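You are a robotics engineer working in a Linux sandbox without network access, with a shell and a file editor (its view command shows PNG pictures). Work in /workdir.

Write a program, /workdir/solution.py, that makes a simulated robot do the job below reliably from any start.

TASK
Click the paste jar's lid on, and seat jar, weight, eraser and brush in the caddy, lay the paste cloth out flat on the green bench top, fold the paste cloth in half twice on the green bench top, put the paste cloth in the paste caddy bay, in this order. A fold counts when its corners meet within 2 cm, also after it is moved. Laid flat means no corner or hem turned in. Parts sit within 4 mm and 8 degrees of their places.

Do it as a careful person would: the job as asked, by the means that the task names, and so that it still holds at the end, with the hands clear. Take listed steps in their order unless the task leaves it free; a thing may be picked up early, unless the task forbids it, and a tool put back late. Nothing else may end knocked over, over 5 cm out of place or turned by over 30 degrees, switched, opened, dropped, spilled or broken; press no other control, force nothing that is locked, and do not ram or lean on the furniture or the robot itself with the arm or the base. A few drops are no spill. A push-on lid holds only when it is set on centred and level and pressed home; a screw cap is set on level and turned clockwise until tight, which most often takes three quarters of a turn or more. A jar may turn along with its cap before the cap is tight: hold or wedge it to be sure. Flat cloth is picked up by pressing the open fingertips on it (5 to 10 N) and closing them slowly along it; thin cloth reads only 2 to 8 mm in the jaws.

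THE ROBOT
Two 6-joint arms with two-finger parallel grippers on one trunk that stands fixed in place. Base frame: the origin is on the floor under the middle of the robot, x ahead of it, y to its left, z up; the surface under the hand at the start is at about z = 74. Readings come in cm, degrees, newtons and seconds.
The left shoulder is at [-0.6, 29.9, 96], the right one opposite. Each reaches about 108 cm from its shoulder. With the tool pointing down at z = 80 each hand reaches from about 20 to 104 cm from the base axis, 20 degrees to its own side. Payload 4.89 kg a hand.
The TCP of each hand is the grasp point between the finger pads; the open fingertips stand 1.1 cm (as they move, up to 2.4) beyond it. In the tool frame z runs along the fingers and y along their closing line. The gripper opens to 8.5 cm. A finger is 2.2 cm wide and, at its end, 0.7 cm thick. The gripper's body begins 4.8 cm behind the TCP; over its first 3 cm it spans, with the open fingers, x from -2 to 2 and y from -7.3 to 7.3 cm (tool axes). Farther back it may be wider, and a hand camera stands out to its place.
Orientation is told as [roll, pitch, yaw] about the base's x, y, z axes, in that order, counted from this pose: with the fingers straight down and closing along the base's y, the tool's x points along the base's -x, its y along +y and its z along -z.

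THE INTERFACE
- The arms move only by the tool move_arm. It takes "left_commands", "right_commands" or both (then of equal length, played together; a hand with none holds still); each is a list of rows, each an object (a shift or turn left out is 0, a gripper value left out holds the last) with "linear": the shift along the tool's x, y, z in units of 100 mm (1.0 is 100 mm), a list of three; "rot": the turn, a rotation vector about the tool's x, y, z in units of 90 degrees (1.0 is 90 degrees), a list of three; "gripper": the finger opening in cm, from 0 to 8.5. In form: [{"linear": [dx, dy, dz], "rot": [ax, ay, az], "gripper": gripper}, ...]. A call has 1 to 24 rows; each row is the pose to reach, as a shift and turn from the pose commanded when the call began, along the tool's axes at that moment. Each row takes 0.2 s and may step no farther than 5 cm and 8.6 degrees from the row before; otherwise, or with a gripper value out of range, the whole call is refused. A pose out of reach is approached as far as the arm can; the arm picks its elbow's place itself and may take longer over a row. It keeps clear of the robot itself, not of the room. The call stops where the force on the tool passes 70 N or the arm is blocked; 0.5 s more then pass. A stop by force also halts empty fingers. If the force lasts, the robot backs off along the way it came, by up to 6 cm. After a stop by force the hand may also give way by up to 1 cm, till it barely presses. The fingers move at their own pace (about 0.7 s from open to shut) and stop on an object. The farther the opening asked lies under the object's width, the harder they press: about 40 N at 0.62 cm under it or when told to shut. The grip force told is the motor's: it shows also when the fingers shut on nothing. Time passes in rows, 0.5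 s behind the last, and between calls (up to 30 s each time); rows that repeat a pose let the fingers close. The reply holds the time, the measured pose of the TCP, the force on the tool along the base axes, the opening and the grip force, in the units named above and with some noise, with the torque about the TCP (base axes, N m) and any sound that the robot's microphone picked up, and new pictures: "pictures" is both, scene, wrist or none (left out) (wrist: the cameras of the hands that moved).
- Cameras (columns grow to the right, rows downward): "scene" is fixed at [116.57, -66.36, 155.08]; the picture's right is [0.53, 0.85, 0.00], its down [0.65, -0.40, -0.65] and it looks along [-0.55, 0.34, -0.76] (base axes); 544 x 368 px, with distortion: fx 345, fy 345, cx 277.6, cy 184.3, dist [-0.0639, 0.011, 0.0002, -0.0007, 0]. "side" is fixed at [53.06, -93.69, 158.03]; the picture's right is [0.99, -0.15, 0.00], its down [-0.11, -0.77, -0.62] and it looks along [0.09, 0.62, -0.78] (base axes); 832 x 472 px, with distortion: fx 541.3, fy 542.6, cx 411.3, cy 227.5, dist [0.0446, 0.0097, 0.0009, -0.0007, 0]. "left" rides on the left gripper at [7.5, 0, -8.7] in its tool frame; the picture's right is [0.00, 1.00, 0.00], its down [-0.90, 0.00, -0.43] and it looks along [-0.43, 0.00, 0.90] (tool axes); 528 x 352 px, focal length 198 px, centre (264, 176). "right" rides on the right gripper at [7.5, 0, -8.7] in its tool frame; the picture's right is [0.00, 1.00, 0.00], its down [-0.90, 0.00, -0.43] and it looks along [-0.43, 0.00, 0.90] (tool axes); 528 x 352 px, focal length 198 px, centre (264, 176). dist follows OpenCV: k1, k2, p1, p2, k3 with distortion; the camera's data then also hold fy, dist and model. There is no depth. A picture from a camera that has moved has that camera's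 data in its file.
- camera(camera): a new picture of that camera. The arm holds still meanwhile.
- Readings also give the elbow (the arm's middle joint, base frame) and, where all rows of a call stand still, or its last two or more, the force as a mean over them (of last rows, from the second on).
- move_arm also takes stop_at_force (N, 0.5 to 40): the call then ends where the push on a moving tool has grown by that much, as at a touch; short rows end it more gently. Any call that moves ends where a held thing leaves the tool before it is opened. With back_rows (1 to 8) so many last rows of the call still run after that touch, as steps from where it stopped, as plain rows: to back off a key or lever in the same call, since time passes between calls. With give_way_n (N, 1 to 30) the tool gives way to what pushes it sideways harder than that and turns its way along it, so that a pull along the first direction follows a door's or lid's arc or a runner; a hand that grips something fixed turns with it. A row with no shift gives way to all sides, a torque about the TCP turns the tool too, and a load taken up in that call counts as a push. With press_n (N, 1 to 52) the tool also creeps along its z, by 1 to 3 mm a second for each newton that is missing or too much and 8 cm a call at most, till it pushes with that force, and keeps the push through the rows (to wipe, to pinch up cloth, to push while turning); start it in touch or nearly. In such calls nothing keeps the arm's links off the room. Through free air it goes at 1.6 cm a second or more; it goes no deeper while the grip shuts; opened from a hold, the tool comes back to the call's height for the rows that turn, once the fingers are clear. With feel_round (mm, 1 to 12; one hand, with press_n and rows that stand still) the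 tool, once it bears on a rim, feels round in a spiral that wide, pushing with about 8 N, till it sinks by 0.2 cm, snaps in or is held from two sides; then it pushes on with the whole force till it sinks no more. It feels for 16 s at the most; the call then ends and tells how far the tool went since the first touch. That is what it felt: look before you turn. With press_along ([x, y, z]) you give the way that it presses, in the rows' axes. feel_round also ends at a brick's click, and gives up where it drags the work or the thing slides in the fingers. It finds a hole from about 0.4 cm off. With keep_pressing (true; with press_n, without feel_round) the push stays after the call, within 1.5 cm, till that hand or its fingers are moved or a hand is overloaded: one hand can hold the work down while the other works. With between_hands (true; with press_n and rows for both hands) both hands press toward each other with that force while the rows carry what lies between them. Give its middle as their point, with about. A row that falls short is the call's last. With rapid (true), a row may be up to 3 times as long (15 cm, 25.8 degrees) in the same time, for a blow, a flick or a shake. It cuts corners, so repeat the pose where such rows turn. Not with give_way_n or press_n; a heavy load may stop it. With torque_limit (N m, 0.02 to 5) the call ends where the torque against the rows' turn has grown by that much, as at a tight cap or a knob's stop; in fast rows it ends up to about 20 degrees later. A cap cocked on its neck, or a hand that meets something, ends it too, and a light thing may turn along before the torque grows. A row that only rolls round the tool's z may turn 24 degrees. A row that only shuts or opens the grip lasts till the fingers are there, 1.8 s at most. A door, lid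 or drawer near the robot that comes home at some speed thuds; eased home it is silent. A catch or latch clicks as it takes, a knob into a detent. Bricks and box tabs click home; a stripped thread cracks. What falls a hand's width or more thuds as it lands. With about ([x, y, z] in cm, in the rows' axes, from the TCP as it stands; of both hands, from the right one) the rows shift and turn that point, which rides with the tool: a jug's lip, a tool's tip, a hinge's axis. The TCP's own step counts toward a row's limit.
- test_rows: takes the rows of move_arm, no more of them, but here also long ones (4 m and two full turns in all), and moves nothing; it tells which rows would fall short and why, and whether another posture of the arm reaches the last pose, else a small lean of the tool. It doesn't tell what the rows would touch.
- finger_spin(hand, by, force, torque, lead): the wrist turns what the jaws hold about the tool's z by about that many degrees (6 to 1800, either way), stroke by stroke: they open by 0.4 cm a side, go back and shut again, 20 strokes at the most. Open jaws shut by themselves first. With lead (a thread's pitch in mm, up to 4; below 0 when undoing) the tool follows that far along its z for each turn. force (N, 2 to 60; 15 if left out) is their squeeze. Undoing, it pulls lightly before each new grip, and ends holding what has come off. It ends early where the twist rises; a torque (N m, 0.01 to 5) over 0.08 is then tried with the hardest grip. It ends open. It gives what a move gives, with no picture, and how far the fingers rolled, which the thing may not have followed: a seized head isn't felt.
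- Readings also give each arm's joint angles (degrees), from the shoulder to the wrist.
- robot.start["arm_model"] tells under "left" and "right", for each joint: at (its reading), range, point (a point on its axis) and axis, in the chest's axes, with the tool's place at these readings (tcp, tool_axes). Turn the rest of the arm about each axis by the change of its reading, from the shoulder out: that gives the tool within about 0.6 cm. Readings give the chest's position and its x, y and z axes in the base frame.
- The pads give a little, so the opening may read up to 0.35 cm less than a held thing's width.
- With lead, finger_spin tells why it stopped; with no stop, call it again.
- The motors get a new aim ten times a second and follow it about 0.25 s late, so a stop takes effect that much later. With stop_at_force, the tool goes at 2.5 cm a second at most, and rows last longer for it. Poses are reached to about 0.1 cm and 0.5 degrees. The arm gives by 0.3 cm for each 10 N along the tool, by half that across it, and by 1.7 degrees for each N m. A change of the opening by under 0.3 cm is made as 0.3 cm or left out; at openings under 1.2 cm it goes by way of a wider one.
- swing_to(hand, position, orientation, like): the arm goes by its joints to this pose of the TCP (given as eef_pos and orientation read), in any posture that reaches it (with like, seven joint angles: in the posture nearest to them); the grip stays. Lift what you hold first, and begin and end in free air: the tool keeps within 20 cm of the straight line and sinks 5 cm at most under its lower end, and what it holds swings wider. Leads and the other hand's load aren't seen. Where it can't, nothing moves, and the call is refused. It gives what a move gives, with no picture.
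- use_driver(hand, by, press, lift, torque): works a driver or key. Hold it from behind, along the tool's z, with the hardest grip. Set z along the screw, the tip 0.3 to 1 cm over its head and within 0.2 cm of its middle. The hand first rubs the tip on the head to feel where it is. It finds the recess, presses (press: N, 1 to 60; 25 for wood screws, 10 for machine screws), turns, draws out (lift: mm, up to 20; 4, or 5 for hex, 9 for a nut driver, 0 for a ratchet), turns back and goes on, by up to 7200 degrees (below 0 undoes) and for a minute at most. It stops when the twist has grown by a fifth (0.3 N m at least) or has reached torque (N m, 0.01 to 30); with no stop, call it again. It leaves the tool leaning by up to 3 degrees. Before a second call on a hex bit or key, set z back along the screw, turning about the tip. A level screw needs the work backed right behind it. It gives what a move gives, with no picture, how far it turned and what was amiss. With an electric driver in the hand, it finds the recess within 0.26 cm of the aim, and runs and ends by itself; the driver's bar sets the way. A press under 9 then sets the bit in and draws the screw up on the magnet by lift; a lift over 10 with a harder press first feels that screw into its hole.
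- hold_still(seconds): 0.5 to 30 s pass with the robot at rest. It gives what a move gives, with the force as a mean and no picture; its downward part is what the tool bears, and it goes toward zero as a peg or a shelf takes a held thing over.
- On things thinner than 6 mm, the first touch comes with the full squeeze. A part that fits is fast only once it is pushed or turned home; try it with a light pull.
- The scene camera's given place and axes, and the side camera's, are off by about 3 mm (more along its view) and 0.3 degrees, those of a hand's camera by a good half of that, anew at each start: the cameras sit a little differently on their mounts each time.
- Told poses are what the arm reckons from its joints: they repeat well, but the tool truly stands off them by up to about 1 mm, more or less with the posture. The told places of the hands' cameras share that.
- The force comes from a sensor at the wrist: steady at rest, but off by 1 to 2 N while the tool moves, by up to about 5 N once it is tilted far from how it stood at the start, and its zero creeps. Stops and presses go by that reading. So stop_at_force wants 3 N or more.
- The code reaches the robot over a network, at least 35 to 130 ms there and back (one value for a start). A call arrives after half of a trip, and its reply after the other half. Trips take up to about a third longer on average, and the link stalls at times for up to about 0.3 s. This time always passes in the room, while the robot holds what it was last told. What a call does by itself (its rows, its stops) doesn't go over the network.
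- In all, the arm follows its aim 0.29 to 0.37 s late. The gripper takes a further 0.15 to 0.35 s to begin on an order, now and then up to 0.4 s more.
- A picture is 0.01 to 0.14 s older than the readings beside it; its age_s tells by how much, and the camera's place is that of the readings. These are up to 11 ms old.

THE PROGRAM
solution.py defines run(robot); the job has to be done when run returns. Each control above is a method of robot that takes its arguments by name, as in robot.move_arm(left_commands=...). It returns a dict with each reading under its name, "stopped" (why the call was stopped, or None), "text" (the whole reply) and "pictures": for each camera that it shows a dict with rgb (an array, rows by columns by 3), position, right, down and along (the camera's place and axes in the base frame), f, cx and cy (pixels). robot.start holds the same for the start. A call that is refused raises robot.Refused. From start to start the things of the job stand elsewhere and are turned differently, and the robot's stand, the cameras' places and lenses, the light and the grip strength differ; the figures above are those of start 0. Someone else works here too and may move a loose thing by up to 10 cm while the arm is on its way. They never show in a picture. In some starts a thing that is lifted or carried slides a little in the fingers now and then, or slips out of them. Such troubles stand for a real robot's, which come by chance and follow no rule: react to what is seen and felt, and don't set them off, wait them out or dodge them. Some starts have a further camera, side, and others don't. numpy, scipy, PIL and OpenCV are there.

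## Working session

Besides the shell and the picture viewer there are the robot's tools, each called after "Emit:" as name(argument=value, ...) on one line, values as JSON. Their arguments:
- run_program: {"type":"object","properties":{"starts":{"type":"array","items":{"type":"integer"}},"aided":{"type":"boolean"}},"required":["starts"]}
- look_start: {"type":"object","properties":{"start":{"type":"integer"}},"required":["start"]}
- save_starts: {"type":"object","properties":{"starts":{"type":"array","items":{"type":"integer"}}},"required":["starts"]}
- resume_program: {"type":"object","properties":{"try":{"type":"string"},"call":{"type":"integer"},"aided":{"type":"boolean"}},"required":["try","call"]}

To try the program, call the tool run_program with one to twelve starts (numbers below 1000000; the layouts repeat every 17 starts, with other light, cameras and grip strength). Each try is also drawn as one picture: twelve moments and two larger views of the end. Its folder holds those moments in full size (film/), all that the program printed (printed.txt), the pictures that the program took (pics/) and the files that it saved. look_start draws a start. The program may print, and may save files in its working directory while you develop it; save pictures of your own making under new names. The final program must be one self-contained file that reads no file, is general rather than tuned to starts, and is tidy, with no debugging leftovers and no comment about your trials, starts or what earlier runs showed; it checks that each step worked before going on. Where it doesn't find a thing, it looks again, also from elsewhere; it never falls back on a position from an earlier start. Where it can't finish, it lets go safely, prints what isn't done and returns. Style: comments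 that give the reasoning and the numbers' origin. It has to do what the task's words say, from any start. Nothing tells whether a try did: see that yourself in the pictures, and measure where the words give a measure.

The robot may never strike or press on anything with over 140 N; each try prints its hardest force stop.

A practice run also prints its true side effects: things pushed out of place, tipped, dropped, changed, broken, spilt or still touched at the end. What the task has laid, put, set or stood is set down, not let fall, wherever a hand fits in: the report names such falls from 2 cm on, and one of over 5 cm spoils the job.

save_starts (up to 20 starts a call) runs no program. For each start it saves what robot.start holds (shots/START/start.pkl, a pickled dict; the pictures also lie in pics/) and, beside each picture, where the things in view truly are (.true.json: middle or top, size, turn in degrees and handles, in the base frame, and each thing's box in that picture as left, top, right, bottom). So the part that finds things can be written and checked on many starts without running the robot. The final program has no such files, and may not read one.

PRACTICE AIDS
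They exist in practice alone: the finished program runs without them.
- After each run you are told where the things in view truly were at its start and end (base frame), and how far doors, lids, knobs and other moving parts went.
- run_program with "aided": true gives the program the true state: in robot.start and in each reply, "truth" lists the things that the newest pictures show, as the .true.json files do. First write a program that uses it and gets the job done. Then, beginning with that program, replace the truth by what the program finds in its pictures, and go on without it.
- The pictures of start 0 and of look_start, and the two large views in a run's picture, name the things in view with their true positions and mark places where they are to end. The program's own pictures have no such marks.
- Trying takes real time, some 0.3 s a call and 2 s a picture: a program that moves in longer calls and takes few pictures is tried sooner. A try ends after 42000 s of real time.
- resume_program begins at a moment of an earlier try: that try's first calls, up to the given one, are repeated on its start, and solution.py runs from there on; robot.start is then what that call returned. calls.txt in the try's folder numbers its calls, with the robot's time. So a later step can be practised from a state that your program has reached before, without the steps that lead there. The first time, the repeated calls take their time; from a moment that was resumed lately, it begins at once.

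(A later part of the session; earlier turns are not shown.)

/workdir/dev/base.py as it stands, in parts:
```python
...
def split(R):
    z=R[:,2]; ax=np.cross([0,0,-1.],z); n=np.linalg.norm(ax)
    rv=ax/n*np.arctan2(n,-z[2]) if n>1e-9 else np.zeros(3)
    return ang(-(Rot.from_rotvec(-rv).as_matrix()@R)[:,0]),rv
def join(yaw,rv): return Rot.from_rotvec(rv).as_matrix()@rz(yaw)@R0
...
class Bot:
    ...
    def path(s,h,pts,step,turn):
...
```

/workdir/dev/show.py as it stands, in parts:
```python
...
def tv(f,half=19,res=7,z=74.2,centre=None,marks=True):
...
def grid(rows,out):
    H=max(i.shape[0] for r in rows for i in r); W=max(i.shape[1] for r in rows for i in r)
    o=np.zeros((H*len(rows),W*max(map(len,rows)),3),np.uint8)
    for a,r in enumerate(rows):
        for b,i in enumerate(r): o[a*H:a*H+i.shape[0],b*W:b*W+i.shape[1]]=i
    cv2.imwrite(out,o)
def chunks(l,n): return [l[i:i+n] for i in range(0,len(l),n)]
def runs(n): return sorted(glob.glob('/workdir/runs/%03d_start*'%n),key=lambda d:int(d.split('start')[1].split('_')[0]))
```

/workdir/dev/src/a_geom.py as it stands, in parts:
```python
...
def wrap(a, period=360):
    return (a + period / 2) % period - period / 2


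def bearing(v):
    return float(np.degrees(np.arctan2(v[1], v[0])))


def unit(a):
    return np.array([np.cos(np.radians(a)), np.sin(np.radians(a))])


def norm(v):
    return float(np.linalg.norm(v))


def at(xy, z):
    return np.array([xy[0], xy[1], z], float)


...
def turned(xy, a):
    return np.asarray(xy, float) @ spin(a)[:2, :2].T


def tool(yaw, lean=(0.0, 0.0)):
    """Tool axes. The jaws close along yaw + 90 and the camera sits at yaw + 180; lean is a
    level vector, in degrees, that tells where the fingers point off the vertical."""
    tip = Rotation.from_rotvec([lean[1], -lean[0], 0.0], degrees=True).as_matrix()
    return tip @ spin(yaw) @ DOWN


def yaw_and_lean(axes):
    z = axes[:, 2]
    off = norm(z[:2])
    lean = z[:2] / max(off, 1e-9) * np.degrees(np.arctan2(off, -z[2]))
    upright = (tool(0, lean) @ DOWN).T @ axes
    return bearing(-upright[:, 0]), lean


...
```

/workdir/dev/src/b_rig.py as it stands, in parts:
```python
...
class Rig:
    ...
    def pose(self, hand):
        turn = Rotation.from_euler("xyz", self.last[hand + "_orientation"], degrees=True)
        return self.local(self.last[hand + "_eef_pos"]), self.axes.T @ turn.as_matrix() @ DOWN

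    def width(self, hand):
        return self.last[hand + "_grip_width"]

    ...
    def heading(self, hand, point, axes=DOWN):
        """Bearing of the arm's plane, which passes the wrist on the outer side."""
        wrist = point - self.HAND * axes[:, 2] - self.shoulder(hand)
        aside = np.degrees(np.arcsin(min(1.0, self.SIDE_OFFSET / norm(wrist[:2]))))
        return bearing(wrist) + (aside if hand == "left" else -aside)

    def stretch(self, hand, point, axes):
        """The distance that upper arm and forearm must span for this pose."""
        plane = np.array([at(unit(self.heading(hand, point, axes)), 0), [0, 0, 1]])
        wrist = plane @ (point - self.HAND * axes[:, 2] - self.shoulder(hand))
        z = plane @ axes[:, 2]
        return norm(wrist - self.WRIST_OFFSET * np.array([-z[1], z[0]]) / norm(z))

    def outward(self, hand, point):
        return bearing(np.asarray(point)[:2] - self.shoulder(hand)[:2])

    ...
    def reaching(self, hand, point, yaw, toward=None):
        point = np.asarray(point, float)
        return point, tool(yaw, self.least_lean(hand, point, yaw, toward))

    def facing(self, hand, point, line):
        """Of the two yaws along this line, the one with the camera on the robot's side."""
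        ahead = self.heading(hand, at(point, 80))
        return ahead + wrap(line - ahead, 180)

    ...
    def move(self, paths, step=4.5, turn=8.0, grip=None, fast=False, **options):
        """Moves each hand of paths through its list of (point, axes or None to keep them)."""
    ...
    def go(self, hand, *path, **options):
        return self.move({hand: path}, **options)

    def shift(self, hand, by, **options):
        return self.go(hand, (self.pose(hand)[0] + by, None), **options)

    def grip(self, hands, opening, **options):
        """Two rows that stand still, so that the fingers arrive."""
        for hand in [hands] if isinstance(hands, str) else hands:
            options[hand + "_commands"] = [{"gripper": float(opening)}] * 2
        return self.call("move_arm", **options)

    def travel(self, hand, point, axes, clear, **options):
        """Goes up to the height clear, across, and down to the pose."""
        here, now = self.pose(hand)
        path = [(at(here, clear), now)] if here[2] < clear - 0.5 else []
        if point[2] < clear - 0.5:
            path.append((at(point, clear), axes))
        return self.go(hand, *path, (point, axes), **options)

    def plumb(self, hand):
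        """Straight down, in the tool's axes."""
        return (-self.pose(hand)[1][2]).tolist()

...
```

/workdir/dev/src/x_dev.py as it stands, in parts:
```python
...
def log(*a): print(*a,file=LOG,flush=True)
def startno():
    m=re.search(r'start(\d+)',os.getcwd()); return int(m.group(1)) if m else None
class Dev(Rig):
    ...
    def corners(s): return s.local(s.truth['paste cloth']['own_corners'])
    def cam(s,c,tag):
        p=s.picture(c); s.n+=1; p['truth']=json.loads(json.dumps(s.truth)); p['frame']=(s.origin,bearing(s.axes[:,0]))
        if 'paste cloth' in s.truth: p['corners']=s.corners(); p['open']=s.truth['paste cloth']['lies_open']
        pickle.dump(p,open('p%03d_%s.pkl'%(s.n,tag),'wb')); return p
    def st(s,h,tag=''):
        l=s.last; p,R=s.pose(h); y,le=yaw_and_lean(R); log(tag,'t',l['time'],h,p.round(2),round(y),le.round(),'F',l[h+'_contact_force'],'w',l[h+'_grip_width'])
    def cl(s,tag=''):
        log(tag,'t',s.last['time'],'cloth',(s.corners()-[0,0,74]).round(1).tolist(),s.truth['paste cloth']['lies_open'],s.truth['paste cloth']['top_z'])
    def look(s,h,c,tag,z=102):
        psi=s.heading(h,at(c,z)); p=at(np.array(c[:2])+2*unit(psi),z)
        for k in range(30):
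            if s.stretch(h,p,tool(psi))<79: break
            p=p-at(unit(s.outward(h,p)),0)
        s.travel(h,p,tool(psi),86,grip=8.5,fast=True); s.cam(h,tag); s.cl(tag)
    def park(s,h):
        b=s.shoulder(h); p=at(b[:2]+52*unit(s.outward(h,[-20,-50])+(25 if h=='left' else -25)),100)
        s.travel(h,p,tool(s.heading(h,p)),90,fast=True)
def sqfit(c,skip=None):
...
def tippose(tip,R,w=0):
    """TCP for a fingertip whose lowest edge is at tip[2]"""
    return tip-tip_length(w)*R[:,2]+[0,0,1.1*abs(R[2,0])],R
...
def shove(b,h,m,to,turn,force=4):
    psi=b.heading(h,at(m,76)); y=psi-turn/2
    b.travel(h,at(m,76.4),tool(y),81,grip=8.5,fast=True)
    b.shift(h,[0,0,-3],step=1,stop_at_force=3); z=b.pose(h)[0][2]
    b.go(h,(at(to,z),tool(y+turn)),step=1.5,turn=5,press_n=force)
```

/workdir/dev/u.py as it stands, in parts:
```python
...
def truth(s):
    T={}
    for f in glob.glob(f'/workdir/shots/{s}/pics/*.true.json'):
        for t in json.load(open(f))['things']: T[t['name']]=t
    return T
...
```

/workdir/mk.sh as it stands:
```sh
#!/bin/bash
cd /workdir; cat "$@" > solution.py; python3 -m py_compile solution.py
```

Emit:
run_program(starts=[4,21,55,72,89,123,140,174], aided=true)

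```text
start 4: the program ran to its end; ended at 276 s after 197 calls; force stops 1, the hardest at 70 N; side effects: none; picture: runs/009_start4/film.png
truly, at the start (base frame, cm): paste jar middle [83.3, -10.4, 76.4], turned -155.0 degrees; brass weight middle [56.5, -38.2, 76.1], turned 136.0 degrees; eraser middle [66.4, -36.8, 75.4], turned 37.0 degrees; paste brush middle [72.5, -20.8, 74.6], turned -45.0 degrees; jar lid middle [72.3, -29.7, 74.6], turned 164.0 degrees; paste cloth middle [73.1, -58.6, 75.9], its own corners [[73.3, -50.8, 74.5], [61.4, -59.7, 74.5], [67.0, -64.0, 76.9], [80.1, -61.7, 74.1]], 38% lying open; green bench top top [66.5, -72.1, 74.0], turned -135.0 degrees; paste caddy bay top [95.5, -31.7, 74.8], turned -135.0 degrees; letter m block middle [54.9, -71.9, 76.0], turned -135.0 degrees; letter k block middle [58.3, -68.5, 76.0], turned -135.0 degrees; type spacer middle [51.5, -75.3, 75.8], turned -135.0 degrees; letter r block middle [58.3, -75.3, 76.0], turned -135.0 degrees; letter o block middle [61.7, -71.9, 76.0], turned -135.0 degrees; letter e block middle [54.9, -78.7, 76.0], turned -135.0 degrees; type board middle [58.3, -75.3, 74.6], turned -135.0 degrees; drip tray middle [70.2, -55.1, 74.9], turned -131.0 degrees
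truly, at the end (base frame, cm): paste jar middle [83.3, -10.4, 76.4], turned -155.0 degrees; brass weight middle [56.5, -38.2, 76.1], turned 136.0 degrees; eraser middle [66.4, -36.8, 75.4], turned 37.0 degrees; paste brush middle [72.5, -20.8, 74.6], turned -45.0 degrees; jar lid middle [72.3, -29.7, 74.6], turned 164.0 degrees; paste cloth middle [25.9, -83.0, 74.9], its own corners [[30.2, -71.7, 74.1], [15.6, -82.2, 74.4], [17.6, -76.6, 75.3], [25.1, -89.6, 74.2]], 38% lying open; green bench top top [66.5, -72.1, 74.0], turned -135.0 degrees; paste caddy bay top [95.5, -31.7, 74.8], turned -135.0 degrees; letter e block middle [30.1, -96.8, 76.0], turned -135.0 degrees; letter c block middle [26.7, -100.2, 76.0], turned -135.0 degrees; letter f block middle [23.3, -103.6, 76.0], turned -135.0 degrees; type spacer middle [33.4, -100.2, 75.8], turned -135.0 degrees; letter p block middle [30.1, -103.6, 76.0], turned -135.0 degrees; letter m block middle [26.7, -107.0, 76.0], turned -135.0 degrees; type board middle [30.1, -103.6, 74.6], turned -135.0 degrees; type chase middle [41.8, -87.6, 75.5], turned -135.0 degrees
truly, parts that move: second right window handle turns from 0 (shut) to 90 (open) degrees: 0 at the start, 0 to 0 on the way, 0 at the end
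2280.1771879196167

start 21: the program ran to its end; ended at 291 s after 196 calls; force stops 5, the hardest at 70 N; side effects: paste cloth on the floor; picture: runs/009_start21/film.png
truly, at the start (base frame, cm): paste jar middle [83.3, -10.4, 76.4], turned -155.0 degrees; brass weight middle [56.5, -38.2, 76.1], turned 136.0 degrees; eraser middle [66.4, -36.8, 75.4], turned 37.0 degrees; paste brush middle [72.5, -20.8, 74.6], turned -45.0 degrees; jar lid middle [72.3, -29.7, 74.6], turned 164.0 degrees; paste cloth middle [73.1, -58.6, 75.9], its own corners [[73.3, -50.8, 74.5], [61.4, -59.7, 74.5], [67.0, -64.0, 76.9], [80.1, -61.7, 74.1]], 38% lying open; green bench top top [66.5, -72.1, 74.0], turned -135.0 degrees; paste caddy bay top [95.5, -31.7, 74.8], turned -135.0 degrees; second right window handle middle [96.4, 6.6, 117.7], turned to 0.0 degrees (shut 0.0, open 90.0); letter m block middle [54.9, -71.9, 76.0], turned -135.0 degrees; letter k block middle [58.3, -68.5, 76.0], turned -135.0 degrees; type spacer middle [51.5, -75.3, 75.8], turned -135.0 degrees; letter r block middle [58.3, -75.3, 76.0], turned -135.0 degrees; letter o block middle [61.7, -71.9, 76.0], turned -135.0 degrees; letter e block middle [54.9, -78.7, 76.0], turned -135.0 degrees
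truly, at the end (base frame, cm): paste jar middle [83.3, -10.4, 76.4], turned -155.0 degrees; brass weight middle [56.5, -38.2, 76.1], turned 136.0 degrees; eraser middle [66.4, -36.8, 75.4], turned 37.0 degrees; paste brush middle [72.5, -20.8, 74.6], turned -45.0 degrees; jar lid middle [72.3, -29.7, 74.6], turned 164.0 degrees; paste cloth middle [8.3, -74.8, 1.1], its own corners [[21.2, -63.0, 1.0], [9.8, -80.6, 1.9], [-3.7, -87.0, 0.2], [6.3, -71.4, 0.2]], 34% lying open; green bench top top [66.5, -72.1, 74.0], turned -135.0 degrees; paste caddy bay top [95.5, -31.7, 74.8], turned -135.0 degrees; letter e block middle [30.1, -96.8, 76.0], turned -135.0 degrees; letter c block middle [26.7, -100.2, 76.0], turned -135.0 degrees; letter f block middle [23.3, -103.6, 76.0], turned -135.0 degrees; type spacer middle [33.4, -100.2, 75.8], turned -135.0 degrees; letter p block middle [30.1, -103.6, 76.0], turned -135.0 degrees; letter m block middle [26.7, -107.0, 76.0], turned -135.0 degrees; type board middle [30.1, -103.6, 74.6], turned -135.0 degrees; type chase middle [41.8, -87.6, 75.5], turned -135.0 degrees
truly, parts that move: second right window handle turns from 0 (shut) to 90 (open) degrees: 0 at the start, 0 to 0 on the way, 0 at the end
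1670.1861340999603

start 55: the program ran to its end; ended at 288 s after 196 calls; force stops 0; side effects: none; picture: runs/009_start55/film.png
truly, at the start (base frame, cm): paste jar middle [83.3, -10.4, 76.4], turned -155.0 degrees; brass weight middle [56.5, -38.2, 76.1], turned 136.0 degrees; eraser middle [66.4, -36.8, 75.4], turned 37.0 degrees; paste brush middle [72.5, -20.8, 74.6], turned -45.0 degrees; jar lid middle [72.3, -29.7, 74.6], turned 164.0 degrees; paste cloth middle [73.1, -58.6, 75.9], its own corners [[73.3, -50.8, 74.5], [61.4, -59.7, 74.5], [67.0, -64.0, 76.9], [80.1, -61.7, 74.1]], 38% lying open; green bench top top [66.5, -72.1, 74.0], turned -135.0 degrees; paste caddy bay top [95.5, -31.7, 74.8], turned -135.0 degrees; letter k block middle [58.3, -68.5, 76.0], turned -135.0 degrees; letter m block middle [54.9, -71.9, 76.0], turned -135.0 degrees; type spacer middle [51.5, -75.3, 75.8], turned -135.0 degrees; letter o block middle [61.7, -71.9, 76.0], turned -135.0 degrees; drip tray middle [70.2, -55.1, 74.9], turned -131.0 degrees; letter r block middle [58.3, -75.3, 76.0], turned -135.0 degrees; type board middle [58.3, -75.3, 74.6], turned -135.0 degrees; letter e block middle [54.9, -78.7, 76.0], turned -135.0 degrees
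truly, at the end (base frame, cm): paste jar middle [83.3, -10.4, 76.4], turned -155.0 degrees; brass weight middle [56.5, -38.2, 76.1], turned 136.0 degrees; eraser middle [66.4, -36.8, 75.4], turned 37.0 degrees; paste brush middle [72.5, -20.8, 74.6], turned -45.0 degrees; jar lid middle [72.3, -29.7, 74.6], turned 164.0 degrees; paste cloth middle [20.0, -78.2, 74.4], its own corners [[38.0, -74.6, 74.7], [22.0, -87.8, 75.9], [3.1, -83.1, 75.7], [15.9, -63.3, 72.6]], 83% lying open; green bench top top [66.5, -72.1, 74.0], turned -135.0 degrees; paste caddy bay top [95.5, -31.7, 74.8], turned -135.0 degrees; letter e block middle [30.1, -96.8, 76.0], turned -135.0 degrees; letter c block middle [26.7, -100.2, 76.0], turned -135.0 degrees; letter f block middle [23.3, -103.6, 76.0], turned -135.0 degrees; type spacer middle [33.4, -100.2, 75.8], turned -135.0 degrees; letter p block middle [30.1, -103.6, 76.0], turned -135.0 degrees; letter m block middle [26.7, -107.0, 76.0], turned -135.0 degrees; type board middle [30.1, -103.6, 74.6], turned -135.0 degrees; type chase middle [41.8, -87.6, 75.5], turned -135.0 degrees
truly, parts that move: second right window handle turns from 0 (shut) to 90 (open) degrees: 0 at the start, 0 to 0 on the way, 0 at the end
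1939.636466741562

start 72: the program ran to its end; ended at 310 s after 196 calls; force stops 2, the hardest at 70 N; side effects: paste cloth on the floor; picture: runs/009_start72/film.png
truly, at the start (base frame, cm): paste jar middle [83.3, -10.4, 76.4], turned -155.0 degrees; brass weight middle [56.5, -38.2, 76.1], turned 136.0 degrees; eraser middle [66.4, -36.8, 75.4], turned 37.0 degrees; paste brush middle [72.5, -20.8, 74.6], turned -45.0 degrees; jar lid middle [72.3, -29.7, 74.6], turned 164.0 degrees; paste cloth middle [73.1, -58.6, 75.9], its own corners [[73.3, -50.8, 74.5], [61.4, -59.7, 74.5], [67.0, -64.0, 76.9], [80.1, -61.7, 74.1]], 38% lying open; green bench top top [66.5, -72.1, 74.0], turned -135.0 degrees; paste caddy bay top [95.5, -31.7, 74.8], turned -135.0 degrees; letter m block middle [54.9, -71.9, 76.0], turned -135.0 degrees; letter k block middle [58.3, -68.5, 76.0], turned -135.0 degrees; type spacer middle [51.5, -75.3, 75.8], turned -135.0 degrees; letter r block middle [58.3, -75.3, 76.0], turned -135.0 degrees; letter o block middle [61.7, -71.9, 76.0], turned -135.0 degrees; letter e block middle [54.9, -78.7, 76.0], turned -135.0 degrees; type board middle [58.3, -75.3, 74.6], turned -135.0 degrees; drip tray middle [70.2, -55.1, 74.9], turned -131.0 degrees
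truly, at the end (base frame, cm): paste jar middle [83.3, -10.4, 76.4], turned -155.0 degrees; brass weight middle [56.5, -38.2, 76.1], turned 136.0 degrees; eraser middle [66.4, -36.8, 75.4], turned 37.0 degrees; paste brush middle [72.5, -20.8, 74.6], turned -45.0 degrees; jar lid middle [72.3, -29.7, 74.6], turned 164.0 degrees; paste cloth middle [12.6, -70.5, 1.1], its own corners [[24.1, -57.0, 1.3], [12.5, -76.6, 3.0], [3.5, -84.8, 0.4], [14.2, -68.7, 0.1]], 29% lying open; green bench top top [66.5, -72.1, 74.0], turned -135.0 degrees; paste caddy bay top [95.5, -31.7, 74.8], turned -135.0 degrees; letter e block middle [30.1, -96.8, 76.0], turned -135.0 degrees; letter c block middle [26.7, -100.2, 76.0], turned -135.0 degrees; letter f block middle [23.3, -103.6, 76.0], turned -135.0 degrees; type spacer middle [33.4, -100.2, 75.8], turned -135.0 degrees; letter p block middle [30.1, -103.6, 76.0], turned -135.0 degrees; letter m block middle [26.7, -107.0, 76.0], turned -135.0 degrees; type board middle [30.1, -103.6, 74.6], turned -135.0 degrees; type chase middle [41.8, -87.6, 75.5], turned -135.0 degrees
truly, parts that move: second right window handle turns from 0 (shut) to 90 (open) degrees: 0 at the start, 0 to 0 on the way, 0 at the end
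2009.3385457992554

start 89: the program ran to its end; ended at 283 s after 196 calls; force stops 1, the hardest at 70 N; side effects: paste cloth on the floor; picture: runs/009_start89/film.png
truly, at the start (base frame, cm): paste jar middle [83.3, -10.4, 76.4], turned -155.0 degrees; brass weight middle [56.5, -38.2, 76.1], turned 136.0 degrees; eraser middle [66.4, -36.8, 75.4], turned 37.0 degrees; paste brush middle [72.5, -20.8, 74.6], turned -45.0 degrees; jar lid middle [72.3, -29.7, 74.6], turned 164.0 degrees; paste cloth middle [73.1, -58.6, 75.9], its own corners [[73.3, -50.8, 74.5], [61.4, -59.7, 74.5], [67.0, -64.0, 76.9], [80.1, -61.7, 74.1]], 38% lying open; green bench top top [66.5, -72.1, 74.0], turned -135.0 degrees; paste caddy bay top [95.5, -31.7, 74.8], turned -135.0 degrees; letter k block middle [58.3, -68.5, 76.0], turned -135.0 degrees; letter m block middle [54.9, -71.9, 76.0], turned -135.0 degrees; type spacer middle [51.5, -75.3, 75.8], turned -135.0 degrees; drip tray middle [70.2, -55.1, 74.9], turned -131.0 degrees; letter o block middle [61.7, -71.9, 76.0], turned -135.0 degrees; letter r block middle [58.3, -75.3, 76.0], turned -135.0 degrees; type board middle [58.3, -75.3, 74.6], turned -135.0 degrees; letter e block middle [54.9, -78.7, 76.0], turned -135.0 degrees
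truly, at the end (base frame, cm): paste jar middle [83.3, -10.4, 76.4], turned -155.0 degrees; brass weight middle [56.5, -38.2, 76.1], turned 136.0 degrees; eraser middle [66.4, -36.8, 75.4], turned 37.0 degrees; paste brush middle [72.5, -20.8, 74.6], turned -45.0 degrees; jar lid middle [72.3, -29.7, 74.6], turned 164.0 degrees; paste cloth middle [2.8, -79.1, 1.4], its own corners [[6.5, -73.4, 0.1], [8.0, -81.7, 1.7], [-8.0, -87.4, 1.1], [7.3, -84.3, 0.2]], 33% lying open; green bench top top [66.5, -72.1, 74.0], turned -135.0 degrees; paste caddy bay top [95.5, -31.7, 74.8], turned -135.0 degrees; letter e block middle [30.1, -96.8, 76.0], turned -135.0 degrees; letter c block middle [26.7, -100.2, 76.0], turned -135.0 degrees; letter f block middle [23.3, -103.6, 76.0], turned -135.0 degrees; type spacer middle [33.4, -100.2, 75.8], turned -135.0 degrees; letter p block middle [30.1, -103.6, 76.0], turned -135.0 degrees; letter m block middle [26.7, -107.0, 76.0], turned -135.0 degrees; type board middle [30.1, -103.6, 74.6], turned -135.0 degrees; type chase middle [41.8, -87.6, 75.5], turned -135.0 degrees
truly, parts that move: second right window handle turns from 0 (shut) to 90 (open) degrees: 0 at the start, 0 to 0 on the way, 0 at the end
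1798.3495936393738

start 123: the program ran to its end; ended at 308 s after 196 calls; force stops 0; side effects: none; picture: runs/009_start123/film.png
truly, at the start (base frame, cm): paste jar middle [83.3, -10.4, 76.4], turned -155.0 degrees; brass weight middle [56.5, -38.2, 76.1], turned 136.0 degrees; eraser middle [66.4, -36.8, 75.4], turned 37.0 degrees; paste brush middle [72.5, -20.8, 74.6], turned -45.0 degrees; jar lid middle [72.3, -29.7, 74.6], turned 164.0 degrees; paste cloth middle [73.1, -58.6, 75.9], its own corners [[73.3, -50.8, 74.5], [61.4, -59.7, 74.5], [67.0, -64.0, 76.9], [80.1, -61.7, 74.1]], 38% lying open; green bench top top [66.5, -72.1, 74.0], turned -135.0 degrees; paste caddy bay top [95.5, -31.7, 74.8], turned -135.0 degrees; letter m block middle [54.9, -71.9, 76.0], turned -135.0 degrees; letter k block middle [58.3, -68.5, 76.0], turned -135.0 degrees; type spacer middle [51.5, -75.3, 75.8], turned -135.0 degrees; letter r block middle [58.3, -75.3, 76.0], turned -135.0 degrees; letter o block middle [61.7, -71.9, 76.0], turned -135.0 degrees; letter e block middle [54.9, -78.7, 76.0], turned -135.0 degrees; type board middle [58.3, -75.3, 74.6], turned -135.0 degrees; letter t block middle [58.3, -82.1, 76.0], turned -135.0 degrees
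truly, at the end (base frame, cm): paste jar middle [83.3, -10.4, 76.4], turned -155.0 degrees; brass weight middle [56.5, -38.2, 76.1], turned 136.0 degrees; eraser middle [66.4, -36.8, 75.4], turned 37.0 degrees; paste brush middle [72.5, -20.8, 74.6], turned -45.0 degrees; jar lid middle [72.3, -29.7, 74.6], turned 164.0 degrees; paste cloth middle [17.0, -78.9, 74.1], its own corners [[34.6, -76.9, 74.6], [18.5, -89.7, 75.1], [2.0, -81.6, 74.1], [16.4, -64.0, 70.4]], 89% lying open; green bench top top [66.5, -72.1, 74.0], turned -135.0 degrees; paste caddy bay top [95.5, -31.7, 74.8], turned -135.0 degrees; letter e block middle [30.1, -96.8, 76.0], turned -135.0 degrees; letter c block middle [26.7, -100.2, 76.0], turned -135.0 degrees; letter f block middle [23.3, -103.6, 76.0], turned -135.0 degrees; type spacer middle [33.4, -100.2, 75.8], turned -135.0 degrees; letter p block middle [30.1, -103.6, 76.0], turned -135.0 degrees; letter m block middle [26.7, -107.0, 76.0], turned -135.0 degrees; type board middle [30.1, -103.6, 74.6], turned -135.0 degrees; type chase middle [41.8, -87.6, 75.5], turned -135.0 degrees
truly, parts that move: second right window handle turns from 0 (shut) to 90 (open) degrees: 0 at the start, 0 to 0 on the way, 0 at the end
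2111.8267023563385

start 140: the program ran to its end; ended at 282 s after 196 calls; force stops 1, the hardest at 70 N; side effects: none; picture: runs/009_start140/film.png
truly, at the start (base frame, cm): paste jar middle [83.3, -10.4, 76.4], turned -155.0 degrees; brass weight middle [56.5, -38.2, 76.1], turned 136.0 degrees; eraser middle [66.4, -36.8, 75.4], turned 37.0 degrees; paste brush middle [72.5, -20.8, 74.6], turned -45.0 degrees; jar lid middle [72.3, -29.7, 74.6], turned 164.0 degrees; paste cloth middle [73.1, -58.6, 75.9], its own corners [[73.3, -50.8, 74.5], [61.4, -59.7, 74.5], [67.0, -64.0, 76.9], [80.1, -61.7, 74.1]], 38% lying open; green bench top top [66.5, -72.1, 74.0], turned -135.0 degrees; paste caddy bay top [95.5, -31.7, 74.8], turned -135.0 degrees; letter k block middle [58.3, -68.5, 76.0], turned -135.0 degrees; letter m block middle [54.9, -71.9, 76.0], turned -135.0 degrees; drip tray middle [70.2, -55.1, 74.9], turned -131.0 degrees; type spacer middle [51.5, -75.3, 75.8], turned -135.0 degrees; letter o block middle [61.7, -71.9, 76.0], turned -135.0 degrees; letter r block middle [58.3, -75.3, 76.0], turned -135.0 degrees; second right window handle middle [96.4, 6.6, 117.7], turned to 0.0 degrees (shut 0.0, open 90.0); type board middle [58.3, -75.3, 74.6], turned -135.0 degrees
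truly, at the end (base frame, cm): paste jar middle [83.3, -10.4, 76.4], turned -155.0 degrees; brass weight middle [56.5, -38.2, 76.1], turned 136.0 degrees; eraser middle [66.4, -36.8, 75.4], turned 37.0 degrees; paste brush middle [72.5, -20.8, 74.6], turned -45.0 degrees; jar lid middle [72.3, -29.7, 74.6], turned 164.0 degrees; paste cloth middle [18.9, -76.7, 74.0], its own corners [[35.7, -71.8, 74.2], [22.2, -87.7, 76.0], [1.9, -82.0, 75.1], [17.3, -64.1, 68.4]], 89% lying open; green bench top top [66.5, -72.1, 74.0], turned -135.0 degrees; paste caddy bay top [95.5, -31.7, 74.8], turned -135.0 degrees; letter e block middle [30.1, -96.8, 76.0], turned -135.0 degrees; letter c block middle [26.7, -100.2, 76.0], turned -135.0 degrees; letter f block middle [23.3, -103.6, 76.0], turned -135.0 degrees; type spacer middle [33.4, -100.2, 75.8], turned -135.0 degrees; letter p block middle [30.1, -103.6, 76.0], turned -135.0 degrees; letter m block middle [26.7, -107.0, 76.0], turned -135.0 degrees; type board middle [30.1, -103.6, 74.6], turned -135.0 degrees; type chase middle [41.8, -87.6, 75.5], turned -135.0 degrees
truly, parts that move: second right window handle turns from 0 (shut) to 90 (open) degrees: 0 at the start, 0 to 0 on the way, 0 at the end
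1856.2840671539307

start 174: the program ran to its end; ended at 307 s after 196 calls; force stops 1, the hardest at 70 N; side effects: none; picture: runs/009_start174/film.png
truly, at the start (base frame, cm): paste jar middle [83.3, -10.4, 76.4], turned -155.0 degrees; brass weight middle [56.5, -38.2, 76.1], turned 136.0 degrees; eraser middle [66.4, -36.8, 75.4], turned 37.0 degrees; paste brush middle [72.5, -20.8, 74.6], turned -45.0 degrees; jar lid middle [72.3, -29.7, 74.6], turned 164.0 degrees; paste cloth middle [73.1, -58.6, 75.9], its own corners [[73.3, -50.8, 74.5], [61.4, -59.7, 74.5], [67.0, -64.0, 76.9], [80.1, -61.7, 74.1]], 38% lying open; green bench top top [66.5, -72.1, 74.0], turned -135.0 degrees; paste caddy bay top [95.5, -31.7, 74.8], turned -135.0 degrees; letter k block middle [58.3, -68.5, 76.0], turned -135.0 degrees; letter m block middle [54.9, -71.9, 76.0], turned -135.0 degrees; type spacer middle [51.5, -75.3, 75.8], turned -135.0 degrees; letter o block middle [61.7, -71.9, 76.0], turned -135.0 degrees; letter r block middle [58.3, -75.3, 76.0], turned -135.0 degrees; drip tray middle [70.2, -55.1, 74.9], turned -131.0 degrees; type board middle [58.3, -75.3, 74.6], turned -135.0 degrees; letter e block middle [54.9, -78.7, 76.0], turned -135.0 degrees
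truly, at the end (base frame, cm): paste jar middle [83.3, -10.4, 76.4], turned -155.0 degrees; brass weight middle [56.5, -38.2, 76.1], turned 136.0 degrees; eraser middle [66.4, -36.8, 75.4], turned 37.0 degrees; paste brush middle [72.5, -20.8, 74.6], turned -45.0 degrees; jar lid middle [72.3, -29.7, 74.6], turned 164.0 degrees; paste cloth middle [14.2, -75.0, 72.5], its own corners [[30.1, -70.5, 75.0], [15.8, -84.8, 74.6], [-0.4, -80.3, 68.2], [18.2, -65.0, 63.9]], 67% lying open; green bench top top [66.5, -72.1, 74.0], turned -135.0 degrees; paste caddy bay top [95.5, -31.7, 74.8], turned -135.0 degrees; letter e block middle [30.1, -96.8, 76.0], turned -135.0 degrees; letter c block middle [26.7, -100.2, 76.0], turned -135.0 degrees; letter f block middle [23.3, -103.6, 76.0], turned -135.0 degrees; type spacer middle [33.4, -100.2, 75.8], turned -135.0 degrees; letter p block middle [30.1, -103.6, 76.0], turned -135.0 degrees; letter m block middle [26.7, -107.0, 76.0], turned -135.0 degrees; type board middle [30.1, -103.6, 74.6], turned -135.0 degrees; type chase middle [41.8, -87.6, 75.5], turned -135.0 degrees
2199.910608291626
```

```bash
cd /workdir; grep -h "^laid\|^sq " runs/009_start*/log.txt | cut -c1-140; python3 - <<'E'
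import glob,json,collections,numpy as np
T=[]
for f in glob.glob('runs/009_start*/log.txt'):
    for l in open(f):
        if l.startswith('TRIAL'):
            t=json.loads(l[6:]); t['s']=f.split('start')[1].split('/')[0]; T.append(t)
G=[t for t in T if -0.2<t['z0']<0.9 and t['e0']<1.6]
print(len(T),len(G))
d=collections.defaultdict(list)
for t in G: d[tuple(t['v'])].append(t)
for v in sorted(d):
    print(v,' '.join('%s%d:%.2f/%.1f(m%.1f,z%.1f)'%('S' if t['slow'] else 'f',t['i'],t['w1'],t['lift'],t['moved'],t['z2']) for t in d[v]))
E
python3 -c "
import sys; sys.path.insert(0,'/workdir/dev')
from show import *
rows=[]
for d in runs(9):
    for t in ('laid','sq','end'):
        fs=sorted(glob.glob(d+'/p*_%s.pkl'%t)); rows.append(tv(fs[-1],half=19,res=6))
grid(chunks(rows,6),'/workdir/dev/m1.png')
"
```

```text
laid t 21.7 cloth [[-19.4, -75.0, 0.1], [-9.8, -92.0, 0.9], [-22.5, -108.9, 0.4], [-34.6, -90.2, -5.9]] 0.91 75.5
sq t 28.8 cloth [[-7.4, -78.8, 0.1], [-10.5, -98.4, 0.9], [-28.8, -105.1, 0.3], [-32.5, -80.2, 0.2]] 0.92 76.2
laid t 20.9 cloth [[-19.7, -75.4, 0.1], [-8.5, -92.6, 2.1], [-20.7, -109.7, 0.2], [-34.6, -91.9, -5.7]] 0.91 76.1
sq t 28.4 cloth [[-7.0, -79.1, 0.1], [-10.1, -99.8, 2.0], [-29.6, -104.9, 0.2], [-32.1, -79.8, 0.2]] 0.94 76.0
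laid t 25.7 cloth [[-18.9, -74.7, 0.1], [-9.8, -91.7, 0.4], [-23.1, -108.3, 0.4], [-34.4, -89.3, -6.1]] 0.89 75.2
sq t 32.7 cloth [[-9.0, -78.3, 0.1], [-10.3, -97.8, 0.5], [-29.6, -104.7, 0.4], [-33.7, -82.2, -0.1]] 0.9 75.8
laid t 21.0 cloth [[-18.5, -74.9, 0.1], [-9.1, -92.3, 1.9], [-21.8, -108.5, 0.2], [-34.8, -89.8, -5.6]] 0.89 75.9
sq t 28.1 cloth [[-9.0, -78.6, 0.1], [-10.1, -98.8, 2.0], [-30.1, -104.4, 0.2], [-33.9, -82.4, -0.2]] 0.9 76.7
laid t 23.8 cloth [[-18.6, -77.6, 0.1], [-18.7, -92.3, 0.5], [-21.0, -86.3, 0.6], [-8.1, -92.9, 0.2]] 0.33 79.1
sq t 38.0 cloth [[-18.3, -76.2, 0.1], [-19.7, -88.8, 1.9], [-22.3, -88.9, 1.4], [-7.8, -92.1, 0.2]] 0.34 80.0
laid t 20.7 cloth [[-18.6, -75.0, 0.1], [-9.5, -91.9, 0.8], [-22.3, -108.9, 0.4], [-34.7, -90.0, -5.8]] 0.9 75.9
sq t 27.9 cloth [[-8.6, -78.6, 0.1], [-10.1, -98.1, 1.0], [-29.6, -104.7, 0.4], [-33.5, -82.3, 0.0]] 0.9 76.5
laid t 24.4 cloth [[-18.5, -74.7, 0.1], [-9.5, -92.2, 1.7], [-22.3, -108.5, 0.4], [-34.6, -89.4, -5.9]] 0.89 75.9
sq t 31.6 cloth [[-8.7, -78.6, 0.1], [-10.3, -98.6, 1.8], [-29.6, -104.9, 0.3], [-33.7, -82.4, -0.1]] 0.9 76.5
laid t 20.5 cloth [[-19.5, -75.2, 0.1], [-9.6, -91.9, 1.2], [-22.1, -109.2, 0.4], [-34.4, -91.0, -6.1]] 0.9 75.8
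sq t 27.7 cloth [[-8.6, -78.5, 0.1], [-10.3, -98.1, 1.3], [-30.3, -104.0, 0.4], [-33.7, -82.2, -0.1]] 0.9 76.5
144 68
('D', 3.3, 0, 3) f3:0.19/1.6(m0.5,z0.1) f3:0.11/1.6(m1.7,z0.1) f0:0.00/0.5(m1.3,z0.5) S2:0.00/0.4(m1.7,z0.3) S2:0.04/0.5(m2.0,z0.0) S0:0.00/0.1(m1.6,z0.1) S0:0.00/0.4(m1.6,z0.5) S3:0.19/0.1(m0.6,z0.2)
('D', 3.6, 0, 4.5) f2:0.24/1.9(m0.8,z0.8) f3:0.22/1.5(m0.8,z0.1) f0:0.00/0.6(m1.8,z0.3) f0:0.25/2.8(m1.8,z0.5) S3:0.07/0.7(m1.4,z-0.3) S3:0.20/1.8(m1.3,z-0.6)
('D', 4.4, 0, 6) f2:0.33/2.5(m1.2,z0.1) f3:0.28/2.5(m1.7,z0.1) f3:0.29/2.0(m0.6,z0.1) S2:0.21/2.2(m1.8,z0.2) S2:0.20/1.9(m1.9,z0.5)
('E', 2.6, 1.2, 3) S3:0.22/1.9(m1.3,z0.1) f2:0.21/3.3(m2.0,z1.5) f0:0.00/0.1(m0.8,z0.1) f0:0.23/3.0(m0.2,z0.7)
('E', 3.2, 1.2, 4.5) S2:0.27/2.1(m0.7,z0.5) S0:0.25/2.0(m1.1,z0.1) f2:0.25/2.4(m0.6,z0.4) f3:0.24/2.1(m2.1,z-1.7)
('E', 4, 1.3, 6) f0:0.32/2.1(m0.6,z0.2) f0:0.33/2.1(m1.9,z0.7) S3:0.25/2.5(m1.3,z0.1) f2:0.32/2.7(m2.5,z-0.5) f2:0.29/2.1(m1.0,z0.1) f2:0.76/3.4(m0.8,z0.6) S3:0.38/0.1(m0.6,z0.3)
('X', 2, 0, 2) f3:0.00/0.1(m1.8,z0.1) f0:0.24/3.7(m0.3,z0.7) f3:0.00/0.1(m0.0,z0.1) S0:0.00/0.1(m1.0,z0.1)
('X', 2, 0, 3) f2:0.27/4.4(m0.6,z0.8) f2:0.22/4.5(m0.7,z0.5) f0:0.25/4.5(m0.6,z0.5) S2:0.29/4.4(m1.0,z1.1) S3:3.01/0.1(m0.0,z0.1)
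('X', 2.5, 0, 4) S0:0.24/4.1(m0.8,z0.9) f2:0.24/3.5(m0.8,z0.8) S0:0.22/4.6(m1.2,z1.1) S2:0.24/4.1(m1.3,z0.8) S2:0.23/4.3(m0.9,z1.1)
('X', 3, 0, 4) S3:0.00/0.0(m1.5,z0.0) S0:0.27/5.4(m0.8,z0.8) S3:0.00/0.2(m1.0,z0.3) S0:0.18/4.5(m0.7,z0.9) f2:0.25/4.7(m0.5,z0.7) f0:0.23/4.3(m1.0,z1.0) S2:0.23/4.6(m1.3,z-0.5) f3:0.32/0.2(m0.7,z0.3)
('X', 3, 0, 5) S2:0.27/5.5(m1.0,z1.6) S2:0.30/5.5(m2.7,z2.4) S3:5.00/0.1(m0.1,z0.1) S0:0.28/5.5(m2.0,z2.0) S0:0.25/5.6(m0.5,z0.8) f3:0.23/5.8(m1.3,z0.5)
('X', 4, 0, 6) f0:0.35/4.4(m0.8,z1.0) S2:0.27/5.6(m1.7,z1.7) f0:0.30/5.5(m1.3,z2.0) S2:0.22/5.7(m2.0,z1.9) S3:0.28/6.5(m3.1,z2.6) f2:0.32/5.6(m1.4,z1.2)
```

View /workdir/dev/m1.png

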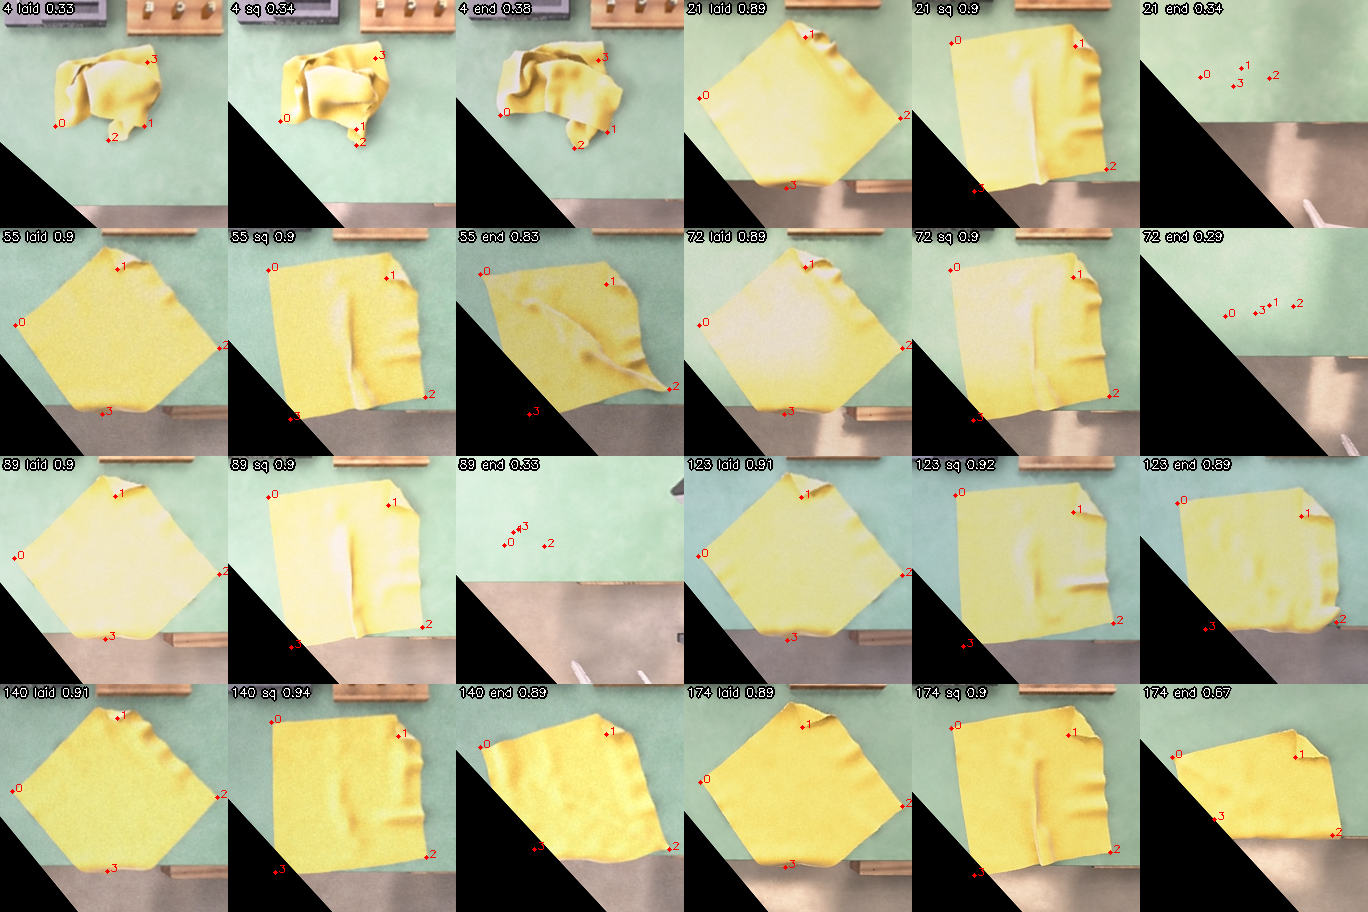

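```bash
cd /workdir
cat > dev/cl.py <<'E'
class Abort(Exception): pass
def tilted(b,h,g,yaw,z=76.6):
    """lean about the closing line only"""
    return b.reaching(h,at(g,z),yaw,yaw if abs(wrap(yaw-b.outward(h,g)))<90 else yaw+180)[1]
def pinch(b,h,g,yaw,w,z=74.2,force=7,R=None,fast=True):
    R=tilted(b,h,g,yaw) if R is None else R
    b.travel(h,*tippose(at(g,z+.8),R,w),z+7,grip=w,fast=fast)
    b.shift(h,[0,0,-2.5],step=1,stop_at_force=4)
    b.grip(h,0,press_n=force,press_along=b.plumb(h)); b.st(h,'pinch w%.1f'%w)
    return b.width(h)>0.1
def unpinch(b,hs,w,force=3):
    for h in hs:
        b.shift(h,[0,0,-3],step=1,stop_at_force=3); b.grip(h,w,press_n=force,press_along=b.plumb(h))
    b.move({h:[(b.pose(h)[0]+[0,0,5],None)] for h in hs})
def drag(b,h,g,lie,yd,off=-40,d=4,w=5):
    yaw=b.facing(h,g,lie+90)
    if abs(wrap(yaw+off-lie-b.heading(h,at([-39,yd],90))))>150: yaw+=180
    for k in range(3):
        p=g+unit(lie)*(d+.4*k)
        if pinch(b,h,p,yaw,w+.6*k,74.6,8,R=b.reaching(h,at(p,77),yaw)[1]):
            b.shift(h,[0,0,5])
            if b.width(h)>.1: break
        b.go(h,(at(p,82),None),grip=w)
    else: raise Abort('tray pinch')
    y1=yaw+off-lie; rc=b.reaching
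    b.go(h,rc(h,at(p,95),yaw),rc(h,at(p-[6,0],112),yaw),rc(h,[-39,yd,112],y1),step=4.8)
    b.go(h,rc(h,[-39,yd,79],y1),rc(h,[-30,yd,78],y1),rc(h,[-8.5,yd,77.5],y1),step=3)
    b.grip(h,3); b.shift(h,[0,0,5])
def fit(b):
    C=b.corners(); fs=[sqfit(C,i) for i in range(4)]; return min(fs,key=lambda f:f[0])
def square_up(b,h,to,turn=None):
    _,m,a,Q,e=fit(b); t=wrap(45-a,90)
    if turn: t=wrap(turn-bearing(Q[1]-m))
    log('square',m.round(1),round(a),round(t),e.round(1))
    if abs(t)<4 and norm(m-to)<1: return True
    shove(b,h,m,to,t*1.15); b.look(h,to,'shoved')
def sweep(b,h,i,z):
    _,m,a,Q,e=fit(b); c=b.corners()[i][:2]; u=(Q[i]-c)/norm(Q[i]-c); s=c-2.5*u; R=tool(b.facing(h,c,bearing(u)))
    b.travel(h,at(s,z),R,81,grip=0,fast=True); b.go(h,(at((c+Q[i])/2+u,z),None),(at(Q[i]+.5*u,z+1),None),(at(Q[i],82),None),step=1.5); b.look(h,m,'swept')
def hold_hem(b,idx,kind):
    for h,i in idx.items():
        j=[v for v in idx.values() if v!=i][0]
        for k in range(3):
            _,m,a,Q,e=fit(b); C=b.corners()[:,:2]; dg=bearing(m-Q[i]); hem=dg+45*np.sign(wrap(bearing(C[j]-C[i])-dg)); u=2*dg-hem
            if kind=='X': g,line,w=C[i]+(2.5+.3*k)*unit(dg),dg,4+.4*k
            else: g,line,w=C[i]+(3.4+.3*k)*unit(u)+1.3*unit(hem),hem,4.8+.5*k
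            yaw=b.facing(h,g,line)
            if kind=='E': yaw=hem if abs(wrap(hem-b.heading(h,at(g,80))))<150 else hem+180
            if pinch(b,h,g,yaw,w,fast=False):
                b.shift(h,[0,0,1]); b.cam(h,'pinched')
                if b.width(h)>.1: break
            b.go(h,(at(g,80),None),grip=w); b.cam(h,'missed')
        else: raise Abort('corner pinch')
    return {h:yaw_and_lean(b.pose(h)[1])[0] for h in idx},w
def carry(b,yaws,pts,v,span,step=3):
    """pts: fingertip places of the middle between the hands; v: from right to left"""
    paths={}
    for h,y in yaws.items():
        sg=0 if len(yaws)==1 else (1 if h=='left' else -1); paths[h]=[]
        for p in pts:
            t=np.array(p,float)+at(sg*span/2*v,0); R=b.reaching(h,t+[0,0,2.4],y)[1]
            while b.stretch(h,*tippose(t,R))>80.3: R=tool(y,yaw_and_lean(R)[1]+2*unit(b.outward(h,t)))
            paths[h].append(tippose(t,R))
    r=b.move(paths,step=step)
    if r['stopped'] or min(b.width(h) for h in yaws)<.1: raise Abort('lost')
def underfold(b,yaws,p0,u,span,L,inset,bottom,w,tag,hi=0):
    v=turned(u,90); P=lambda s,z:at(p0+s*u,74.2+z)
    carry(b,yaws,[P(2,8),P(-2,L+3)],v,span,step=4.5); b.cam('scene',tag+'hang'); b.cl('hang')
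    carry(b,yaws,[P(-2,L-.5),P(3,L-2),P(14+hi,L-12-hi)],v,span,step=2); b.cam('right',tag+'half'); b.cl('half')
    B=b.corners()[bottom][:,:2]; p0=B.mean(0)
    carry(b,yaws,[P(9,L-14),P(inset+2.5,3)],v,span,step=2); b.cam('right',tag+'near'); b.cl('near')
    B=b.corners()[bottom][:,:2]; p0=B.mean(0); u2=turned(B[0]-B[1],-90)/norm(B[0]-B[1]); u=u2 if u2@u>.9 else u; v=turned(u,90)
    carry(b,yaws,[P(inset,2.2),P(inset,1.2)],v,span,step=1.5); b.cam('right',tag+'end'); b.cl('end')
    unpinch(b,list(yaws),w)
E
cat > dev/e4.py <<'E'
STARTS=[1,2,3,10,11,18,19,20,27,28]
def job(b,k):
    h='right'; yd=-66; to=np.array([-17.,-63]); kind='XE'[k%2]; span,L,inset={'X':(19.5,21.8,1.8),'E':(22.4,19,3.4)}[kind]
    b.park('left'); b.cam('scene','tray')
    drag(b,h,b.corners()[1][:2],52,yd,off=[-40,-55][k//5]); b.look(h,[-20,yd],'laid')
    square_up(b,h,to,-45); square_up(b,h,to)
    for n in range(2):
        e=fit(b)[4]
        if e[1]>1.8 and b.truth['paste cloth']['lies_open']>.8: sweep(b,h,1,[76.85,77.05][(k//2+n)%2])
    if abs(norm(b.corners()[2]-b.corners()[3])-25)>3: raise Abort('no hem')
    X=np.array([1.,0]); Y=np.array([0,1.])
    if b.truth['paste cloth']['lies_open']<.93 or k%4<2:
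        b.park('right'); yaws,w=hold_hem(b,{'left':3,'right':2},kind); p0=np.array([-29.,-63]); P=lambda s,z:at(p0+s*X,74.2+z)
        carry(b,yaws,[P(5,8),P(17,L+4),P(26,L+3)],Y,span,step=4.5); b.cam('scene','hang')
        carry(b,yaws,[P(26,L-.5),P(21,L-2),P(inset+3,4),P(inset,2.5),P(inset,1)],Y,span,step=2.5); unpinch(b,['left','right'],w)
        b.park('left'); b.look(h,to,'relaid')
    b.park('right'); yaws,w=hold_hem(b,{'left':3,'right':2},kind)
    underfold(b,yaws,np.array([-27.,-63]),X,span,L,inset,[0,1],w,'f1',hi=[0,1.5][k//2%2])
    b.park('left'); b.look(h,[-21,-63],'fold1',z=97); C=b.corners(); log('FOLD1',kind,(C[3]-C[0]).round(1),(C[2]-C[1]).round(1))
    C=C[:,:2]; r=C[[1,2]].mean(0); l=C[[0,3]].mean(0); u=(l-r)/norm(l-r); v=turned(u,-90)
    if kind=='X': d,w,line,L=2.2,5,bearing(u),22
    else: d,w,line,L=3.6,5,bearing(v),19
    g=r+d*u+5.8*v; yaw=b.facing(h,g,line)
    if not pinch(b,h,g,yaw,w,74.4,9): raise Abort('pinch 2')
    P=lambda s,z:at(p0+s*u,74.2+z); p0=r+5.8*v+4*u; yaws={h:yaw}
    carry(b,yaws,[P(2,8),P(-2,L+3)],v,0,step=4.5); b.cam('scene','f2hang'); b.cl('hang')
    carry(b,yaws,[P(-2,L-.5),P(3,L-2),P(14,L-12)],v,0,step=2); b.cam(h,'f2half'); b.cl('half'); p0=b.corners()[[0,3],:2].mean(0)+5.8*v
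    carry(b,yaws,[P(9,L-14),P(d+2.5,3.5)],v,0,step=2); b.cam(h,'f2near'); b.cl('near'); p0=b.corners()[[0,3],:2].mean(0)+5.8*v
    carry(b,yaws,[P(d,2.7),P(d,1.7)],v,0,step=1.5); unpinch(b,[h],w); b.look(h,p0+6*u,'fold2',z=92)
    C=b.corners(); log('FOLD2',round(max(norm(p-q) for p in C for q in C),1))
def run(robot):
    b=Dev(robot); t0=time.time()
    try: job(b,STARTS.index(startno()))
    except Abort as e: log('ABORT',e); b.cam('right','abort')
    print(time.time()-t0)
E
./mk.sh dev/src/a_geom.py dev/src/b_rig.py dev/src/x_dev.py dev/cl.py dev/e4.py
```

```text
(no output)
```

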